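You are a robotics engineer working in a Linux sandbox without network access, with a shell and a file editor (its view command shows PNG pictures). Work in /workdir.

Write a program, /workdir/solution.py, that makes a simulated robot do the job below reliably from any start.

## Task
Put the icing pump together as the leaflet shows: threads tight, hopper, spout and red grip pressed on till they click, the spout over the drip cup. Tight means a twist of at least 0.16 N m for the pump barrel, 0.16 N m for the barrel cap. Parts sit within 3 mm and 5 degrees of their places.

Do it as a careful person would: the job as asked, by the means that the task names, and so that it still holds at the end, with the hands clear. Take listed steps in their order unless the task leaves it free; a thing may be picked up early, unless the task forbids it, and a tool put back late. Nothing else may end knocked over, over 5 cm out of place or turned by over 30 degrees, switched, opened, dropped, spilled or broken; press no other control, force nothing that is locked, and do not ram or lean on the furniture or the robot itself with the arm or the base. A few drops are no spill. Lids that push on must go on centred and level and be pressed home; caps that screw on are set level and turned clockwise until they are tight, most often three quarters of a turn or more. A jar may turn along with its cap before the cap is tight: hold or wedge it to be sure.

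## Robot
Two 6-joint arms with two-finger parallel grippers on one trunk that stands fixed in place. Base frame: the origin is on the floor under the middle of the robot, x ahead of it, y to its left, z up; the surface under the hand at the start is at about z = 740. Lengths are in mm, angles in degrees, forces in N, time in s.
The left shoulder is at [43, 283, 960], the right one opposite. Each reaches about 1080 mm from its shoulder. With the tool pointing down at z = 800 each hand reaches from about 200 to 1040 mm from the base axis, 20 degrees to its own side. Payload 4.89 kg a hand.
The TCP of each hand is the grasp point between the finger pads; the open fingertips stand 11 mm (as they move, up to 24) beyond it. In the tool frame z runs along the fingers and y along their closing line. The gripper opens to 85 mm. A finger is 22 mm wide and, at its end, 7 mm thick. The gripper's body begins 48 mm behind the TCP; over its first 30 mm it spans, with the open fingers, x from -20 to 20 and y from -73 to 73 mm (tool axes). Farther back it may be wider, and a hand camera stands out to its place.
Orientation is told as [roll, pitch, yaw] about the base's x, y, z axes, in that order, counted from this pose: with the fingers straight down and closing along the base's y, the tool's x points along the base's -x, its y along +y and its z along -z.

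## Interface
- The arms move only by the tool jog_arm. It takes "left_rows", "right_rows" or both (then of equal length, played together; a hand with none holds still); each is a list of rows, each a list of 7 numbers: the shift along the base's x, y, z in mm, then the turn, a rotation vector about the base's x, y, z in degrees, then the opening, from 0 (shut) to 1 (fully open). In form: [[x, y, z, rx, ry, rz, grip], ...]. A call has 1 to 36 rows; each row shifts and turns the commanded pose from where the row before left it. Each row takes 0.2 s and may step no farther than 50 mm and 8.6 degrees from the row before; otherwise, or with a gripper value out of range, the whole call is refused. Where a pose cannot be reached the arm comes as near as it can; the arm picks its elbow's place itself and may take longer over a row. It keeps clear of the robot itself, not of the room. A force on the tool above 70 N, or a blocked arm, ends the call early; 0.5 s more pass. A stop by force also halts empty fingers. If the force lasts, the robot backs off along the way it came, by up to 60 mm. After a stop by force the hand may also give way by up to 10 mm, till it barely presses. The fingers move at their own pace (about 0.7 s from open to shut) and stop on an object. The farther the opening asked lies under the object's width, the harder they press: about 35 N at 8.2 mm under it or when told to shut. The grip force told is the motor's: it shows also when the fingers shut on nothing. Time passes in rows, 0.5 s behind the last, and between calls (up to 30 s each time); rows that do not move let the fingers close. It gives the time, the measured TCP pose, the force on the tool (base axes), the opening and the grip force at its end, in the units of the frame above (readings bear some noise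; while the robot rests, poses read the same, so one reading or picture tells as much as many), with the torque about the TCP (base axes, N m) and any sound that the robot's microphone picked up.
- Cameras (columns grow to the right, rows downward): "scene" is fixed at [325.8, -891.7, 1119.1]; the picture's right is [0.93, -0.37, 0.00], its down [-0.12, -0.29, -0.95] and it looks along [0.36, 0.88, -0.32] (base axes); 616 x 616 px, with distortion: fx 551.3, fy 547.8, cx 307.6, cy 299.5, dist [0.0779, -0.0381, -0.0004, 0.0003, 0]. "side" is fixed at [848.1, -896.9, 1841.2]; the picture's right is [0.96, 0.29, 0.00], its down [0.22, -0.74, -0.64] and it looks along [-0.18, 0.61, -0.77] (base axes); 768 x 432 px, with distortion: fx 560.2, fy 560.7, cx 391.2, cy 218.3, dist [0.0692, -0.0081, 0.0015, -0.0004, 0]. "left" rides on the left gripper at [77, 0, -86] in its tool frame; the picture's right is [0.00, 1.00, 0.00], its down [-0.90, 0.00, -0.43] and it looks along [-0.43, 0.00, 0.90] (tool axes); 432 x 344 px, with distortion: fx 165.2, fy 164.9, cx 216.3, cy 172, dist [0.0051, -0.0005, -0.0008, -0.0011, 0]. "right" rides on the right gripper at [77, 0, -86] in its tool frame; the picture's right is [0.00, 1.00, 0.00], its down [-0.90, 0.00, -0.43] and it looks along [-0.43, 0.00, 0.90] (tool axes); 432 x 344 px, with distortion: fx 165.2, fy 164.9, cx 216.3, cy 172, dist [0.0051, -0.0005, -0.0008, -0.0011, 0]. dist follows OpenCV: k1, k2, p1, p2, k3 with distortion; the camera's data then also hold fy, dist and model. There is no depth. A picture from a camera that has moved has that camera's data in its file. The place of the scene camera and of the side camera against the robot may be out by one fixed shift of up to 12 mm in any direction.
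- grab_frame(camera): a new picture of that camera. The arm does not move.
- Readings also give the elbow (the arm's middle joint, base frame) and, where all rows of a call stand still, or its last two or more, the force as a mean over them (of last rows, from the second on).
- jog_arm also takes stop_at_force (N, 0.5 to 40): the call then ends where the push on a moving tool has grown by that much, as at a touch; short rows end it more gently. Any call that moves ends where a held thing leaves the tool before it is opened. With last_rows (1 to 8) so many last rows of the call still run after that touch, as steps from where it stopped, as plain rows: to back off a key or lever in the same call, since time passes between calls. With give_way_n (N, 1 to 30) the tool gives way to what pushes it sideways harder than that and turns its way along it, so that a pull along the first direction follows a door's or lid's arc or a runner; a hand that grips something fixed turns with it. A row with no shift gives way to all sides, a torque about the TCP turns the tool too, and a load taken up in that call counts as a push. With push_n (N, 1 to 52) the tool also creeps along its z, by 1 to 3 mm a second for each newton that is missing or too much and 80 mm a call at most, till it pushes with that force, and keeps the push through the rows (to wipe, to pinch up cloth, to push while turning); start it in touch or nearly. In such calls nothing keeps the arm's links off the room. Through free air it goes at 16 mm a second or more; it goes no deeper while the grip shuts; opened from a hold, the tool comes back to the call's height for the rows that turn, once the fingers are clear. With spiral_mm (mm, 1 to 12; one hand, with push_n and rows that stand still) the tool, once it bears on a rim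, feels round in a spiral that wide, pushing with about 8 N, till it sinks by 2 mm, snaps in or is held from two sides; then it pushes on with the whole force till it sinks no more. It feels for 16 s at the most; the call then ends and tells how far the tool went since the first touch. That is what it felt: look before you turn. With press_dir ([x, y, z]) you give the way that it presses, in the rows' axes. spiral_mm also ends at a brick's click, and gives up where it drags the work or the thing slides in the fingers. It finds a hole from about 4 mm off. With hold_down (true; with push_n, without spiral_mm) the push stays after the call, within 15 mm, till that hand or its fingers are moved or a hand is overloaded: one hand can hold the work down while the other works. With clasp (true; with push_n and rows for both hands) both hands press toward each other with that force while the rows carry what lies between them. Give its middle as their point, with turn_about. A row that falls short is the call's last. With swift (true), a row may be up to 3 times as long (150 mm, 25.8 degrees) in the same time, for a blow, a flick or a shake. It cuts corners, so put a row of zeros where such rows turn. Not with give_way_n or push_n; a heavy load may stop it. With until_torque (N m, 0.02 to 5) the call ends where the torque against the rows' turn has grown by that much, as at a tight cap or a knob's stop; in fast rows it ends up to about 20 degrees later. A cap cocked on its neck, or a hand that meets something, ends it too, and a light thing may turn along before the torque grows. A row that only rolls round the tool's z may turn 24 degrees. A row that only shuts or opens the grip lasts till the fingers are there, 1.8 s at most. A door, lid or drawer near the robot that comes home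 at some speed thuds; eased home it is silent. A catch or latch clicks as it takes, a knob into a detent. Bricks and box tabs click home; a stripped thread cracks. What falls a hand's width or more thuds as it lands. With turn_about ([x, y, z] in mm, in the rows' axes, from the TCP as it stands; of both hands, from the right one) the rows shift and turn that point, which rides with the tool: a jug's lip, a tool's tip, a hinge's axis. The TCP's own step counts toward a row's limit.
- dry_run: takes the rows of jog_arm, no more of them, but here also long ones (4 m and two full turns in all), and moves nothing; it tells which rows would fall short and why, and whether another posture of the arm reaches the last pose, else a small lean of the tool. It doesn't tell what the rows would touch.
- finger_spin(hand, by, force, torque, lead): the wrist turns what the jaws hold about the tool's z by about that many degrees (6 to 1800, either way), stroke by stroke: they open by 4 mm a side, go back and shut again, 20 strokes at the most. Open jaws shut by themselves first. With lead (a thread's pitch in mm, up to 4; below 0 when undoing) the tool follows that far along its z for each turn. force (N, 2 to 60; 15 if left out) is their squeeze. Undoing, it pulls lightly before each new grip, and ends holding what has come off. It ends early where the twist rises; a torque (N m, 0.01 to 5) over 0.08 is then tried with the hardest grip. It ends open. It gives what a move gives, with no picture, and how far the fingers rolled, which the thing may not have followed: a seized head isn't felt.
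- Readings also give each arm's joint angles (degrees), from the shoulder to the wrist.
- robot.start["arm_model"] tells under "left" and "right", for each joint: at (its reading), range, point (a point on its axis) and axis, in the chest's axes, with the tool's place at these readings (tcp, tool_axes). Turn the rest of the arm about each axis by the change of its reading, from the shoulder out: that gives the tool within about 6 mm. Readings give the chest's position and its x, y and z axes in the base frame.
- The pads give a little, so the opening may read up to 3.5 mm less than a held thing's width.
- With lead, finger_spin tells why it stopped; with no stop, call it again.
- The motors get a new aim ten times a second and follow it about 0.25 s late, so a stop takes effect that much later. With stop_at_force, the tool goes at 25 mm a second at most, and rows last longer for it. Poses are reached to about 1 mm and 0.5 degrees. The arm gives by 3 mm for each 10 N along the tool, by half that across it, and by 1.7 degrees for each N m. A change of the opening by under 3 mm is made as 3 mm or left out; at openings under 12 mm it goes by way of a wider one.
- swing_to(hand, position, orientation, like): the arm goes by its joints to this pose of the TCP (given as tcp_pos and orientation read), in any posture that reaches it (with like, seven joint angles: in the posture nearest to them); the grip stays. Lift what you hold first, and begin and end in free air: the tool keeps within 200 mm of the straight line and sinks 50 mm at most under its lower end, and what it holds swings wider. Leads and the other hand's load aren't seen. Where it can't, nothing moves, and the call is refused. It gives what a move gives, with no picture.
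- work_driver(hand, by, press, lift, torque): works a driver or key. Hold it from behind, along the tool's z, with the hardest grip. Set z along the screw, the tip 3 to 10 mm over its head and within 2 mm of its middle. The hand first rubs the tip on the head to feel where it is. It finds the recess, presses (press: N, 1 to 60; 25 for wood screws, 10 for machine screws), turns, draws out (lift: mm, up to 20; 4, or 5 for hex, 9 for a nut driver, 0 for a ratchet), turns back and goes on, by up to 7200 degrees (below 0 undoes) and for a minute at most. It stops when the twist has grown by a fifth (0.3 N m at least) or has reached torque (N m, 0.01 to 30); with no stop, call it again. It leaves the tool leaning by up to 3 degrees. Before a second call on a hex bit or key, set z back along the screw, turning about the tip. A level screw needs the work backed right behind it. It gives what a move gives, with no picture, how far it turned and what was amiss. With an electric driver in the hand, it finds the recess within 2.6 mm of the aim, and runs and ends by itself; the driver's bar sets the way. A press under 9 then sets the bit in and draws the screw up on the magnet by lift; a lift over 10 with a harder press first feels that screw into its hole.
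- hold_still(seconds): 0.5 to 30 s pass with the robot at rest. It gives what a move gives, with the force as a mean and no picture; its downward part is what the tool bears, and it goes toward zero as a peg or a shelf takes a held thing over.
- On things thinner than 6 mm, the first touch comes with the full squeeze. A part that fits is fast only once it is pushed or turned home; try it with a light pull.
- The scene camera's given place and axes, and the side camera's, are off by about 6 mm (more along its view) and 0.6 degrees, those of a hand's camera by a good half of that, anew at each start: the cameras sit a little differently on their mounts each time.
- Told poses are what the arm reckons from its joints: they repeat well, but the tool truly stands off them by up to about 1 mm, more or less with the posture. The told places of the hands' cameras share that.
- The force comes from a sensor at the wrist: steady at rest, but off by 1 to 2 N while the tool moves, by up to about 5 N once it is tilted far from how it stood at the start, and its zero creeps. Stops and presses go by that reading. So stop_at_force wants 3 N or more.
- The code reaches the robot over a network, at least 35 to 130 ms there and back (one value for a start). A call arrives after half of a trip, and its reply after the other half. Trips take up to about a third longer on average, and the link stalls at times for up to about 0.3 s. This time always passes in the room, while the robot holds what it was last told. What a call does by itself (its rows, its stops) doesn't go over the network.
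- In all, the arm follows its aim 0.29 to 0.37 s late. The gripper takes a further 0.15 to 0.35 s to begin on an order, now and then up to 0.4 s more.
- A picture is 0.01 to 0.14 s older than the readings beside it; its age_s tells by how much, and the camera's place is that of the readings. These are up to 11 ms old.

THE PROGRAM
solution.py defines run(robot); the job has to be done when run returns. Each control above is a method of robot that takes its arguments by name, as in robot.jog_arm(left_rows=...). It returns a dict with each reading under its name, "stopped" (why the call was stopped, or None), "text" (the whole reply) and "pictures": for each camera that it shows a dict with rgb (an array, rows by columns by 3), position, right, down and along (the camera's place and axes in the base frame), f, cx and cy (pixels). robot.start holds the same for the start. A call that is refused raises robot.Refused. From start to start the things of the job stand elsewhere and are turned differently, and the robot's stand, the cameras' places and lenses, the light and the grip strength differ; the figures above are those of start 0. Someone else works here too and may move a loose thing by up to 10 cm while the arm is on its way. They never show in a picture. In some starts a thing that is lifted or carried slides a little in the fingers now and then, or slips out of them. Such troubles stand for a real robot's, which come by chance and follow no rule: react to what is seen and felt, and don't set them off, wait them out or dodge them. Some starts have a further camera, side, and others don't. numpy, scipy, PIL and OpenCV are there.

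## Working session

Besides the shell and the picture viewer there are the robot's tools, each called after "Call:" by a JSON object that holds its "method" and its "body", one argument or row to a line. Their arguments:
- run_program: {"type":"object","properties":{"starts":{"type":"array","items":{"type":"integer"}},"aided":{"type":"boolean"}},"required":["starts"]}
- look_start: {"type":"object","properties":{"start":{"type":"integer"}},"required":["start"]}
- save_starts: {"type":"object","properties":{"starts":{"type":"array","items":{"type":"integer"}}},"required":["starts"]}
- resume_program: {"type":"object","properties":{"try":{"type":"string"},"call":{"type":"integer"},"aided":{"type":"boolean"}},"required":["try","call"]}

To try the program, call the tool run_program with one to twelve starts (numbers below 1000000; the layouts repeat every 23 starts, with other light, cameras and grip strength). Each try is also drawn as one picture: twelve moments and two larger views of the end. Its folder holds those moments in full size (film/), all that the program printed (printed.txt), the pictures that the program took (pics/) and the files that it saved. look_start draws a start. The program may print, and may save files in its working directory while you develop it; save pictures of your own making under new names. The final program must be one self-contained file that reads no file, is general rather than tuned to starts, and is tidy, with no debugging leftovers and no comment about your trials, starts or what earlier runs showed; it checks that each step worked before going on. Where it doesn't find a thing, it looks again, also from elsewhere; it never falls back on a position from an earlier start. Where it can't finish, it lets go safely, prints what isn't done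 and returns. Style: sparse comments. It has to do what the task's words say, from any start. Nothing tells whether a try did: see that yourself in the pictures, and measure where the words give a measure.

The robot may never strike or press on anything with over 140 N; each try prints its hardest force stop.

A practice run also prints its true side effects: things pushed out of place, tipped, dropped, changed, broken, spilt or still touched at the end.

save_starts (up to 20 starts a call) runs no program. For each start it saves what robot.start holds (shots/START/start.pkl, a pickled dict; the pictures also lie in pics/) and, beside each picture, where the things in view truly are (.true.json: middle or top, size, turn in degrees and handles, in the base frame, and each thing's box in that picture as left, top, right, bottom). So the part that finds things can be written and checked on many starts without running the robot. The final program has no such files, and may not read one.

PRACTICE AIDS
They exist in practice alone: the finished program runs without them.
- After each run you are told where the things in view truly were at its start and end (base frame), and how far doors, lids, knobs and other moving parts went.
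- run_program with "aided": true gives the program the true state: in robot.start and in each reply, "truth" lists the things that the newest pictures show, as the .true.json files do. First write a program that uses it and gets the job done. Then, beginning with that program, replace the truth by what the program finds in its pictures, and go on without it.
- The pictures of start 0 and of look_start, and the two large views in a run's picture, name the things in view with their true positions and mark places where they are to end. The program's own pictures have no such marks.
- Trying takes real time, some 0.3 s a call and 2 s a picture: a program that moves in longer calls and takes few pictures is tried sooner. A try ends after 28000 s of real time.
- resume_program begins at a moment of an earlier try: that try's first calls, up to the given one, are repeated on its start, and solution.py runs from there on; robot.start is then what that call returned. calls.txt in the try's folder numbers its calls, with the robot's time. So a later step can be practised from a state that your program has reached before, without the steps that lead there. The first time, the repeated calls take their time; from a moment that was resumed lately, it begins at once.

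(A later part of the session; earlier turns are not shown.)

```bash
cd /workdir && sed -n 1,590p solution.py
```

```text
"""Assembles the icing pump in the leaflet's order, finding every part with the hand cameras."""
from collections import namedtuple
from contextlib import suppress
from functools import cached_property, lru_cache

import cv2
import numpy as np
from scipy.spatial import ConvexHull, cKDTree
from scipy.spatial.transform import Rotation

# ---------------------------------------------------------------- geometry (mm, degrees)

X, Y, Z = np.eye(3)
DOWN = np.diag([-1.0, 1.0, -1.0])


def turn(vec):
    return Rotation.from_rotvec(vec, degrees=True).as_matrix()


def turn_of(rot):
    return Rotation.from_matrix(rot).as_rotvec(degrees=True)


def norm(v):
    return np.linalg.norm(v, axis=-1)


def unit(v):
    v = np.asarray(v, float)
    return v / np.maximum(norm(v), 1e-9)[..., None]


def dot(a, b):
    return (a * b).sum(-1)


def angle(a, b):
    return np.degrees(np.arccos(np.clip(dot(unit(a), unit(b)), -1, 1)))


def heading(v):
    return np.degrees(np.arctan2(v[1], v[0]))


def wrap(deg):
    return (deg + 180) % 360 - 180


def pose(pos=(0, 0, 0), rot=np.eye(3)):
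    T = np.eye(4)
    T[:3, :3], T[:3, 3] = rot, pos
    return T


def inverse(T):
    return pose(-T[:3, 3] @ T[:3, :3], T[:3, :3].T)


def apply(T, pts):
    return np.asarray(pts, float) @ T[:3, :3].T + T[:3, 3]


def carry(poses, pts):
    """The same points as each of a stack of poses places them."""
    return pts @ poses[:, :3, :3].transpose(0, 2, 1) + poses[:, None, :3, 3]


def shifted(T, by):
    return pose(by) @ T


def backed(T, by):
    return T @ pose(-Z * by)


def blend(A, B, share):
    return pose(A[:3, 3] + share * (B[:3, 3] - A[:3, 3]), turn(share * turn_of(B[:3, :3] @ A[:3, :3].T)) @ A[:3, :3])


def spin(deg):
    return pose(rot=turn(Z * deg))


def tilt_of(T):
    return angle(T[..., :3, 2], Z)


def short_of(value, enough):
    return np.maximum(enough - value, 0)


def swing(a, b):
    """The shortest rotation that takes direction a to direction b."""
    axis = np.cross(a, b)
    if norm(axis) < 1e-9:
        axis = np.cross(a, X if abs(a[0]) < 0.9 else Y)
    return turn(unit(axis) * angle(a, b))


def grid(*axes):
    return np.stack(np.meshgrid(*axes, indexing="ij"), -1).reshape(-1, len(axes))


def circle(r, z, gap):
    t = np.linspace(0, 2 * np.pi, max(8, int(2 * np.pi * r / gap)), endpoint=False)
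    return np.c_[r * np.cos(t), r * np.sin(t), z + 0 * t]


# ---------------------------------------------------------------- the robot's build

def fingertip(width):
    """How far the fingertips stand beyond the TCP."""
    return 57.15 * np.sqrt(1 - ((width / 2 - 5.9) / 57.15) ** 2) - 32.8


def finger_links(width):
    """The links of one finger as slabs: both ends in the tool's (y, z), the radius, and half the width in x."""
    y, z = width / 2, fingertip(width)
    knuckle = (55 + width / 12, -63 - width / 3.6)
    return [((y + 3.5, z - 3), (y + 3.5, z - 34), 3.5, 11), ((y + 8, z - 11), (y + 9, z - 44), 6, 11.5),
            ((y + 7, z - 44.5), (y + 25.7, z - 51), 6, 13.5), ((y + 7, z - 44.5), (12.7, -76.6), 6, 19.5),
            ((y + 25.7, z - 51), knuckle, 7, 13.5), ((0, -58), (15, -58), 10, 20)]


def finger_corners(width):
    clouds = []
    for a, b, r, half in finger_links(width):
        pts = np.vstack([grid([-half, 0, half], [y - r, y + r], [z - r, z + r]) for y, z in (a, b)])
        clouds += [pts, pts * [1, -1, 1]]
    return np.array(clouds)


def finger_distance(pts, width):
    """How near these points, given in the tool's frame, come to the fingers."""
    pts = pts[(abs(pts[:, 0]) < 45) & (pts[:, 2] < 50)]
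    yz, least = np.c_[abs(pts[:, 1]), pts[:, 2]], 25.0
    for a, b, r, half in finger_links(width) if len(pts) else ():
        way = np.subtract(b, a)
        side = norm(yz - a - np.clip((yz - a) @ way / (way @ way), 0, 1)[:, None] * way) - r
        least = min(least, np.hypot(np.maximum(side, 0), np.maximum(abs(pts[:, 0]) - half, 0)).min())
    return least


def finger_balls(width):
    y, z = width / 2, fingertip(width)
    one = np.array([(0, y + 6, z - 10, 13), (0, y + 8, z - 30, 14), (0, y + 16, z - 50, 19), (0, 45, -65, 22), (0, 12, -66, 24)])
    return np.vstack([one, one * [1, -1, 1, 1]])


# balls (x, y, z, radius) round the gripper's body, its camera and the wrist
BODY = np.array([(0, y, -100, 36) for y in (-12, 12)] + [(0, 0, z, 48) for z in range(-125, -250, -30)]
                + [(82, 0, -96, 26), (55, 0, -112, 16), (-45, 0, -105, 20)], float)


class Chain:
    """Kinematics of one arm, in the posture (elbow up, wrist unflipped) that it starts in."""

    def __init__(self, model, chest):
        live = [i for i, a in enumerate(model["axis"]) if norm(np.array(a)) > 0.5]
        self.at = np.array(model["at"])[live]
        self.low, self.high = np.array(model["range"])[live].T
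        self.points = np.array(model["point"])[live] + chest
        self.axes = unit(np.array(model["axis"])[live])
        self.tool = pose(np.array(model["tcp"]) + chest, Rotation.from_matrix(np.array(model["tool_axes"]).T).as_matrix())
        p, n = self.points, self.axes[1]
        self.reach = dot(self.tool[:3, 3] - p[4], self.tool[:3, 2])
        wrist = self.tool[:3, 3] - self.reach * self.tool[:3, 2]
        self.offset = dot(wrist - p[0], n)
        self.links = [v - dot(v, n) * n for v in (p[2] - p[1], p[3] - p[2], wrist - p[3])]
        self.flip = np.sign(dot(np.cross(n, self.tool[:3, 2]), self.links[2]))

    def forward(self, q):
        """The tool's rotations for a stack of joint angles."""
        R = np.eye(3)
        for axis, d in zip(self.axes, (q - self.at).T):
            R = R @ turn(np.outer(d, axis))
        return R @ self.tool[:3, :3]

    def solve(self, T):
        """For a stack of tool poses: joint angles, the room to any limit (below 0: out of reach) and the wrist's joints."""
        T = np.asarray(T).reshape(-1, 4, 4)
        z = T[:, :3, 2]
        rel = T[:, :3, 3] - self.reach * z - self.points[0]
        az = np.arctan2(rel[:, 1], rel[:, 0]) - np.arcsin(np.clip(self.offset / norm(rel[:, :2]), -1, 1))
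        ahead = np.stack([np.cos(az), np.sin(az), 0 * az], 1)
        n = np.cross(Z, ahead)
        m = self.flip * unit(np.cross(n, z))
        upper, fore, short = (norm(v) for v in self.links)
        span = rel - self.offset * n - short * m
        dist = norm(span)
        lift = np.arccos(np.clip((upper ** 2 + dist ** 2 - fore ** 2) / (2 * upper * dist), -1, 1))[:, None]
        u = upper * (np.cos(lift) * unit(span) + np.sin(lift) * np.cross(unit(span), n))
        wanted = (n, u, span - u, m, z, T[:, :3, 0])
        rest = (self.axes[1], *self.links, self.tool[:3, 2], self.tool[:3, 0])
        R, q = np.tile(np.eye(3), (len(T), 1, 1)), []
        for axis, a, b in zip(self.axes, rest, wanted):
            k, a = R @ axis, R @ a
            d = np.degrees(np.arctan2(dot(np.cross(a, b), k), dot(a, b) - dot(a, k) * dot(b, k)))
            R = turn(k * d[:, None]) @ R
            q.append(d)
        middle = (self.low + self.high) / 2
        q = middle + wrap(self.at + np.array(q).T - middle)
        slack = np.minimum(q - self.low, self.high - q).min(1)
        slack = np.minimum(slack, (upper + fore - dist) / 2 - 5)
        wrist = self.points[0] + np.stack([rel, rel - short * m, span, 0.7 * span + 0.3 * u], 1)
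        return q, np.minimum(slack, 90 - abs(abs(q[:, 4]) - 90) - 15), wrist


# ---------------------------------------------------------------- shapes

class Shape:
    """A rigid body of turned pieces and boxes, which knows its edges as seen from any place."""

    CELL, BEVEL = 0.25, 0.3

    def __init__(self):
        self.rings, self.walls, self.lines, self.turned, self.boxes, self.sheets = [], [], [], [], [], []

    def lathe(self, profile, place=np.eye(4), soft=(), clear=False):
        """Adds the solid whose section is the (r, z) profile. Corners listed in soft show only against the background."""
        p = np.array(profile, float)
        faces = unit(np.roll(p, -1, 0) - p)[:, ::-1] * [1, -1]
        for i, (corner, a, b) in enumerate(zip(p, np.roll(faces, 1, 0), faces)):
            rounding = 0.0 if i in soft or clear else self.BEVEL * (a[0] * b[1] - a[1] * b[0])
            if corner[0] > 0 and not (clear and i in soft):
                self.rings.append((place, *(corner - rounding * (a + b)), (a, b) if i in soft else None))
        self.walls += [(place, *a, *b) for a, b in zip(p, p[1:]) if b[1] > a[1] and a[0] + b[0] > 0]
        for a, b in zip(p, p[1:]):
            self.sheets += [apply(place, circle(r, z, 3)) for r, z in np.linspace(a, b, int(norm(b - a) / 3) + 2)]
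        if not clear:
            low = p[:, 1].min()
            mask = np.zeros((int(np.ptp(p[:, 1]) / self.CELL) + 12, int(p[:, 0].max() / self.CELL) + 12), np.uint8)
            cv2.fillPoly(mask, [np.int32(((p - [0, low]) / self.CELL + [0, 4]) * 16)], 1, shift=4)
            self.turned.append((inverse(place), low, cv2.erode(mask, np.ones((5, 5), np.uint8)) > 0))
        return self

    def rod(self, a, b, r):
        a, b = np.array(a, float), np.array(b, float)
        self.lathe([(0, 0), (r, 0), (r, norm(b - a)), (0, norm(b - a))], pose(a, swing(Z, b - a)))
        del self.rings[-2:]

    def box(self, low, high, trim=0.0):
        low, high = np.array(low, float), np.array(high, float)
        self.boxes.append((low + 0.3, high - 0.3))
        for z in (low[2], high[2]):
            self.lines += [([low[0] + trim, y, z], [high[0] - trim, y, z]) for y in (low[1], high[1])]
            self.lines += [([x, low[1] + trim, z], [x, high[1] - trim, z]) for x in (low[0], high[0])]
        xs, ys = (np.arange(low[k], high[k], 4) for k in (0, 1))
        self.sheets += [grid(*zip(low, high)), grid(xs, [low[1], high[1]], [high[2] - 2]), grid([low[0], high[0]], ys, [high[2] - 2])]
        return self

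    @cached_property
    def skin(self):
        return np.vstack(self.sheets)

    @cached_property
    def hull(self):
        return self.skin[ConvexHull(self.skin).vertices]

    @cached_property
    def centre(self):
        return (self.skin.min(0) + self.skin.max(0)) / 2

    @cached_property
    def radius(self):
        return norm(self.hull - self.centre).max()

    def holds(self, pts):
        inside = np.zeros(pts.shape[:-1], bool)
        for back, low, mask in self.turned:
            p = apply(back, pts)
            row = np.clip((p[..., 2] - low) / self.CELL + 4.5, 0, mask.shape[0] - 1).astype(int)
            col = np.minimum(np.hypot(p[..., 0], p[..., 1]) / self.CELL + 0.5, mask.shape[1] - 1).astype(int)
            inside |= mask[row, col]
        for low, high in self.boxes:
            inside |= ((pts > low) & (pts < high)).all(-1)
        return inside

    def outline(self, eye, gap, covers=()):
        """Points about gap apart on the edges seen from eye, and their directions. covers: (shape, way into its frame)."""
        pts, ways, lines = [], [], list(self.lines)
        for place, r, z, faces in self.rings:
            p = circle(r, z, gap)
            if faces:
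                ray = apply(inverse(place), eye) - p
                ray = np.c_[dot(ray[:, :2], p[:, :2]) / r, ray[:, 2]]
                p = p[(ray @ faces[0]) * (ray @ faces[1]) < 0]
            pts.append(apply(place, p))
            ways.append(np.c_[-p[:, 1], p[:, 0], 0 * p[:, 2]] / r @ place[:3, :3].T)
        for place, r0, z0, r1, z1 in self.walls:
            e = apply(inverse(place), eye)
            c = (r0 + (r1 - r0) / (z1 - z0) * (e[2] - z0)) / max(np.hypot(e[0], e[1]), 1e-6)
            if abs(c) < 1:
                for t in np.arctan2(e[1], e[0]) + np.arccos(c) * np.array([1, -1]):
                    lines.append(apply(place, [[r * np.cos(t), r * np.sin(t), z] for r, z in ((r0, z0), (r1, z1))]))
        for a, b in np.array(lines).reshape(-1, 2, 3):
            n = int(round(norm(b - a) / gap))
            pts.append(a + np.outer((np.arange(n) + 0.5) / max(n, 1), b - a))
            ways.append(np.tile(unit(b - a), (n, 1)))
        pts, ways = np.vstack(pts), np.vstack(ways)
        rays = pts[:, None] + unit(eye - pts)[:, None] * np.cumsum(np.linspace(0.9, 5.0, 32))[:, None]
        seen = ~self.holds(rays).any(1)
        for shape, into in covers:
            seen[seen] = ~shape.holds(apply(into, rays[seen])).any(1)
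        return pts[seen], ways[seen]

    @cached_property
    def sketches(self):
        """Outlines of one length from all round, and a tree that picks one by the direction of view."""
        k = np.arange(200) + 0.5
        z = 1 - 2 * k / len(k)
        sides = np.c_[np.sqrt(1 - z * z) * np.cos(2.4 * k), np.sqrt(1 - z * z) * np.sin(2.4 * k), z]
        table = []
        for side in sides:
            edge = np.stack(self.outline(self.centre + side * 230, self.radius / 12))
            table.append(edge[:, np.linspace(0, edge.shape[1] - 1, 48).astype(int)])
        return cKDTree(sides), np.float32(table)


# ---------------------------------------------------------------- seeing

# ranges of hue, saturation and brightness
COLOURS = {
    "red": ((-16, 16), (0.4, 1), (0.15, 9)),
    "maroon": ((-20, 16), (0.2, 1), (0.15, 9)),
    "yellow": ((38, 60), (0.45, 1), (0.25, 9)),
    "green": ((110, 165), (0.33, 1), (0.1, 9)),
    "blue": ((200, 225), (0.44, 1), (0.2, 9)),
    "slate": ((185, 220), (0.15, 0.42), (0.2, 9)),
    "black": ((-60, 300), (0, 0.22), (0, 0.38)),
    "white": ((-60, 300), (0, 0.15), (0.36, 9)),
    "grey": ((-60, 300), (0, 0.2), (0.15, 9)),
}
MOUNT = pose([76.8, 0, -85.8], turn(Y * -25.49) @ turn(Z * 90))


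class Camera:
    """A hand camera's own faults: how far its mount is off, and its colour cast."""

    def __init__(self):
        self.error, self.white = np.eye(4), np.ones(3)

    def balance(self, views):
        px = np.vstack([v.rgb[:190:3, ::3].reshape(-1, 3) / 255 for v in views])
        px = px[(px.max(1) > 0.55) & (px.max(1) < 0.95) & (np.ptp(px, axis=1) < 0.25 * px.max(1))]
        if len(px) > 500:
            self.white = np.median(px / px.mean(1, keepdims=True), 0)


class View:
    """One picture of a hand camera, freed of distortion."""

    BINS, WHITE = 8, 50000

    def __init__(self, picture, camera, width, held=()):
        self.camera, self.width, self.held, self.tints = camera, width, held, {}
        self.told = pose(picture["position"], Rotation.from_matrix(np.array([picture[k] for k in ("right", "down", "along")]).T).as_matrix())
        self.focal = np.float32([picture["f"], picture.get("fy", picture["f"])])
        self.middle = np.float32([picture["cx"], picture["cy"]])
        K = np.vstack([np.c_[np.diag(self.focal), self.middle], Z])
        self.size = np.array(picture["rgb"].shape[1::-1])
        maps = cv2.initUndistortRectifyMap(K, np.array(picture.get("dist", [0.0] * 5), float), None, K, tuple(self.size), cv2.CV_32FC1)
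        self.rgb = cv2.remap(np.uint8(picture["rgb"]), *maps, cv2.INTER_CUBIC, borderMode=cv2.BORDER_REPLICATE)
        self.soft = cv2.GaussianBlur(np.uint16(np.sqrt(self.rgb / 255) * self.WHITE), (0, 0), 0.6)

    @property
    def place(self):
        return self.told @ self.camera.error

    @property
    def eye(self):
        return self.place[:3, 3]

    def pixels(self, pts):
        return pts[..., :2] / np.maximum(pts[..., 2:], 1) * self.focal + self.middle

    def project(self, pts):
        return self.pixels(apply(inverse(self.place), pts))

    def at(self, image, uv, *layer):
        col, row = (np.clip(uv[..., k] + 0.5, 0, self.size[k] - 1).astype(np.int32) for k in (0, 1))
        return image[(*layer, row, col)]

    def free(self, things=()):
        """Where the picture shows neither the fingers, nor what they hold, nor these things."""
        mask = np.zeros(self.size[::-1], np.uint8)
        mask[3:280, 3:-3] = 1
        clouds = [apply(inverse(MOUNT @ self.camera.error), c) for c in [*finger_corners(self.width), *self.held]]
        for pts in clouds + [apply(inverse(self.place) @ t.pose, t.shape.hull) for t in things]:
            if (pts[:, 2] > 5).any():
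                cv2.fillConvexPoly(mask, cv2.convexHull(np.int32(self.pixels(pts).clip(-2e4, 2e4).round())), 0)
        return cv2.erode(mask, np.ones((5, 5), np.uint8)) > 0

    def tint(self, colour):
        if colour not in self.tints:
            rgb = cv2.GaussianBlur(np.float32(self.rgb / self.camera.white / 255), (0, 0), 0.7)
            hsv = cv2.cvtColor(rgb, cv2.COLOR_RGB2HSV)
            hsv[..., 0] = (hsv[..., 0] + 60) % 360 - 60
            low, high = np.array(COLOURS[colour]).T
            self.tints = {colour: ((hsv >= low) & (hsv <= high)).all(-1)}
        return self.tints[colour]

    @cached_property
    def response(self):
        """For each direction, how near each pixel is to an edge that runs that way (in hundredths)."""
        gx, gy = (cv2.Sobel(self.soft, cv2.CV_32F, *d, scale=0.125 / self.WHITE) for d in ((1, 0), (0, 1)))
        a, b = dot(gx, gx) - dot(gy, gy), 2 * dot(gx, gy)
        size, across = np.hypot(a, b) ** 0.5, np.arctan2(b, a) / 2
        v, u = np.indices(size.shape, np.float32)
        sides = [cv2.remap(size, u + s * np.cos(across), v + s * np.sin(across), cv2.INTER_LINEAR) for s in (-1, 1)]
        edge = np.clip((size - 0.01) / 0.025, 0, 1) * (size >= np.maximum(*sides))
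        layers = [edge * np.clip(-np.cos(2 * (across - np.pi * k / self.BINS)), 0, 1) ** 3 for k in range(self.BINS)]
        layers = np.array([np.minimum(3 * cv2.GaussianBlur(np.float32(m), (0, 0), 1.2), 1) for m in layers])
        return np.int8(100 * (layers - cv2.GaussianBlur(layers.mean(0), (0, 0), 5)))

    def bins(self, way):
        return np.round(np.arctan2(way[..., 1], way[..., 0]) * (self.BINS / np.pi)).astype(np.int32) % self.BINS

    def edges(self, shape, T, free, covers, reach, slide=0):
        """Pairs outline points with the picture's edges within reach pixels: points, normals, offsets, weights.

        With slide, the outline is first shifted as a whole, by up to so many pixels, to where it fits best."""
        eye = apply(inverse(T), self.eye)
        gap = max(shape.radius / 40, 1.5 * norm(eye - shape.centre) / self.focal[0])
        pts, ways = shape.outline(eye, gap, [(c.shape, inverse(c.pose) @ T) for c in covers])
        uv = self.project(apply(T, pts))
        along = unit(self.project(apply(T, pts + 0.1 * ways)) - uv)
        pts = apply(T, pts)
        keep = self.at(free, uv) & ((pts - self.eye) @ self.place[:3, 2] > 20)
        pts, uv, along = pts[keep], uv[keep], along[keep]
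        if not len(pts):
            return pts, uv, np.zeros(0), np.zeros(0)
        normal, shift = along[:, ::-1] * [1, -1], np.zeros(2)
        if slide:
            shifts = grid(*[np.arange(-slide, slide + 1)] * 2)
            shift = shifts[self.at(self.response, uv + shifts[:, None], self.bins(along)).sum(1).argmax()]
        s = np.arange(-reach - 1, reach + 1.01, 0.5)
        line = (uv + shift)[:, None] + normal[:, None] * s[:, None]
        cuts = [cv2.remap(self.soft, np.float32(line + k * along[:, None]), None, cv2.INTER_CUBIC) / self.WHITE for k in (-1, 0, 1)]
        mean = sum(cuts) / 3
        step = norm(mean[:, 2:] - mean[:, :-2])
        skew = norm(cuts[2] - cuts[0])[:, 2:-2] / 2
        before, here, after, s = step[:, :-2], step[:, 1:-1], step[:, 2:], s[2:-2]
        strength = np.clip((here - 1.5 * skew - 0.005) / 0.03, 0, 1) * (here >= after) * (here > before)
        best = np.arange(len(pts)), (strength * np.minimum(here, 0.1) ** 0.5 * np.exp(-2 * (s / reach) ** 2)).argmax(1)
        fine = np.clip(0.25 * (before - after) / np.minimum(before - 2 * here + after, -1e-6), -0.25, 0.25)
        return pts, normal, s[best[1]] + fine[best] + normal @ shift, strength[best]


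class Sight:
    """Views in which to find a thing. The others are blanked out; covers only hide what lies behind them."""

    def __init__(self, views, others=(), covers=()):
        self.views, self.covers = [(v, v.free(others)) for v in views], covers

    def fit(self, thing, T, slack=(9, 9, 9, 9, 9, 9), reaches=(4, 3, 2, 1.5, 1.5), slide=0, axes=np.eye(3), camera=None):
        """The pose near T whose outline fits best. slack (mm, degrees, along axes) holds it back; a camera given is set right too."""
        stiff = 1 / np.square(np.r_[slack, [6.0] * 3 + [0.8] * 3 if camera else [1e-5] * 6])
        total = np.zeros(12)
        for turn_number, reach in enumerate(reaches):
            middle, rows, offs, weights = apply(T, thing.shape.centre), [], [], []
            for view, free in self.views:
                pts, normal, off, weight = view.edges(thing.shape, T, free, self.covers, reach, slide * (turn_number == 0))
                seen, g = apply(inverse(view.place), pts), normal * view.focal
                g = np.c_[g, -dot(g, seen[:, :2]) / seen[:, 2]] / seen[:, 2:]
                world = g @ view.place[:3, :3].T
                rows.append(np.c_[world @ axes, np.radians(np.cross(pts - middle, world)) @ axes, -g, -np.radians(np.cross(seen, g))])
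                offs.append(off)
                weights.append(weight)
            J, off, weight = np.vstack(rows), np.concatenate(offs), np.concatenate(weights)
            x = np.zeros(12)
            for scale in (reach + slide * (turn_number == 0), reach / 2, reach / 3, reach / 3):
                w = weight / (1 + ((off - J @ x) / scale) ** 2)
                x = np.linalg.solve(J.T * w @ J + np.diag(stiff), J.T @ (w * off) - stiff * total)
            total += x
            rot = turn(axes @ x[3:6])
            T = pose(middle - rot @ middle + axes @ x[:3], rot) @ T
            if camera:
                camera.error = camera.error @ pose(x[6:9], turn(x[9:]))
        return T

    def support(self, thing, T):
        """The share of the outline that lies on edges, lessened where the colour is wrong or little is seen."""
        hits, total, tinted = 0.0, 0.0, []
        for view, free in self.views:
            _, _, off, weight = view.edges(thing.shape, T, free, self.covers, 1.5)
            hits, total = hits + (weight * np.exp(-(off / 0.9) ** 2)).sum(), total + len(off)
            uv = view.project(apply(T, thing.core))
            tinted += list(view.at(view.tint(thing.colour), uv)[view.at(free, uv)])
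        return hits / (total + 2 * min(thing.shape.radius, 50)) * min(1.0, sum(tinted) / (len(tinted) + 1) / 0.6)

    def best(self, thing, fits):
        """The best of these fits, where one that accounts for more edges counts for more."""
        def length(T):
            return sum(len(thing.shape.outline(apply(inverse(T), view.eye), 2)[0]) for view, _ in self.views)
        return max(fits, key=lambda fit: fit[0] * length(fit[1]) ** 0.5)

    def settle(self, thing, T, floor, slide=0):
        """Fits the thing as it can rest near T, leaning or flat on the floor: support, pose and whether it is flat."""
        shape = thing.shape
        T = self.fit(thing, T, (9, 9, 9, 4, 4, 6), (3, 2, 1.5, 1.5), slide)
        gap = floor.gap(apply(T, shape.skin))
        fits = [(self.support(thing, T) / (1 + (gap / (15 if gap > 0 else 8)) ** 2), T, False)]
        if abs(T[2, 2]) > 0.85:
            rot, middle = swing(T[:3, 2], Z * np.sign(T[2, 2])) @ T[:3, :3], apply(T, shape.centre)
            F = pose(middle - rot @ shape.centre, rot)
            F = self.fit(thing, shifted(F, -Z * floor.gap(apply(F, shape.skin))), (9, 9, 0.05, 0.01, 0.01, 6), (3, 2, 1.5, 1.5))
            if abs(floor.gap(apply(F, shape.skin))) < 1:
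                fits.append((self.support(thing, F) * 1.1, F, True))
        return max(fits, key=lambda f: f[0])

    def rate(self, thing, rot, middle, thin=1):
        """Like support, but rough and for many poses, given as rotations and places of the thing's centre."""
        shape = thing.shape
        tree, table = shape.sketches
        hits, total, tinted, tried = np.zeros((4, len(rot)), np.float32)
        for view, free in self.views:
            centre = np.float32(apply(inverse(view.place), middle))
            near = (centre[:, 2] > 30) & (norm(centre) < 330 + 1.5 * shape.radius)
            near = np.flatnonzero(near & (abs(view.pixels(centre) - view.size / 2) < view.size * 0.6).all(1))
            for i in np.array_split(near, len(near) // 4000 + 1):
                R, c = np.float32(rot[i].transpose(0, 2, 1) @ view.place[:3, :3]), centre[i, None]
                edge = table[tree.query(-unit((R @ c.transpose(0, 2, 1))[..., 0]))[1]][:, :, ::thin]
                pts = (edge[:, 0] - np.float32(shape.centre)) @ R + c
                uv = view.pixels(pts)
                ok = view.at(free, uv)
                hits[i] += (view.at(view.response, uv, view.bins(view.pixels(pts + edge[:, 1] @ R) - uv)) * ok).sum(1)
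                total[i] += ok.sum(1)
                uv = view.pixels(np.float32(thing.core[::thin] - shape.centre) @ R + c)
                ok = view.at(free, uv)
                tinted[i] += (view.at(view.tint(thing.colour), uv) & ok).sum(1)
                tried[i] += ok.sum(1)
        return (hits / 100 / (total + 48 / thin) + 0.1) * np.minimum(1, tinted / (tried + 1) / 0.7)

    def likely(self, thing, spots):
        """For each spot, how much of the thing's colour and how many edges the views show round it."""
        tinted, busy, seen = np.zeros((3, len(spots)))
        for view, free in self.views:
            uv, far = view.project(spots), (spots - view.eye) @ view.place[:3, 2]
            ok = view.at(free, uv) & (far > 30) & (norm(spots - view.eye) < 330 + thing.shape.radius)
            blur = (int(thing.shape.radius * 1.2) | 1,) * 2
            tinted += ok * view.at(cv2.blur(np.float32(view.tint(thing.colour) & free), blur), uv)
            busy += ok * view.at(cv2.blur(np.float32(view.response.max(0) * free), blur), uv)
            seen += ok
        return np.minimum(tinted, 0.2 * seen) * busy / (seen + 0.5) ** 2

    def search(self, thing, spots, floor, rng, keep=6):
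        """The best fits of the thing, resting in any way at any of these spots on the floor."""
        shape, found = thing.shape, []
        spots = spots[np.argsort(-self.likely(thing, spots + Z * min(shape.radius / 2, 15)))]
        for rots in thing.rests:
            some = spots[:thing.tries // len(rots)]
            rot = np.repeat(rots, len(some), 0)
            middle = np.tile(some, (len(rots), 1)) - Z * ((shape.hull - shape.centre) @ rots[0][2]).min()
            first = np.argsort(-self.rate(thing, rot, middle, thin=2))[:2000]
            first = first[distinct(rot[first], middle[first], thing, 6, 40)]
            found.append((rot[first], middle[first]))
        rot, middle = (np.vstack(a) for a in zip(*found))
        feet = shape.hull[::len(shape.hull) // 40 + 1] - shape.centre
        for spread in (1.0, 1.0, 0.7, 0.7, 0.5, 0.4, 0.3):
            jitter = rng.normal(size=(2, len(rot), 16, 3)) * spread * (np.arange(16) > 0)[:, None]
            rots = turn(jitter[0].reshape(-1, 3) * min(8, 300 / shape.radius)) @ np.repeat(rot, 16, 0)
            middles = (middle[:, None] + jitter[1] * 2).reshape(-1, 3)
            gap = floor.gap(feet @ rots.transpose(0, 2, 1) + middles[:, None])
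            score = (self.rate(thing, rots, middles) / (1 + (gap / 20) ** 2)).reshape(-1, 16)
            best = (np.arange(len(rot)) * 16 + score.argmax(1))[np.argsort(-score.max(1))]
            rot, middle = rots[best], middles[best]
        fits = [self.near(middle[i], shape.radius).settle(thing, pose(middle[i] - rot[i] @ shape.centre, rot[i]), floor)
                for i in distinct(rot, middle, thing, 8, keep)]
        return sorted(fits, key=lambda f: -f[0])

    def near(self, point, radius):
        """The few views that show this place best."""
        close = Sight([], covers=self.covers)
        seeing = [(v, f) for v, f in self.views if v.at(f, v.project(point)) or radius > 100]
        close.views = sorted(seeing, key=lambda s: norm(s[0].eye - point))[:4 if radius < 100 else 8] or self.views[:1]
        return close


def distinct(rot, middle, thing, apart, count):
    """The first poses of a list that differ from all those taken before them."""
    taken, left = [], np.ones(len(rot), bool)
    while left.any() and len(taken) < count:
        i = left.argmax()
        taken.append(i)
        alike = dot(rot[:, :, thing.telling], rot[i, :, thing.telling]) > 0.85
        left &= ~(alike & (norm(middle - middle[i]) < apart) & (dot(rot[:, :, 2], rot[i, :, 2]) > 0.85))
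    return taken
```

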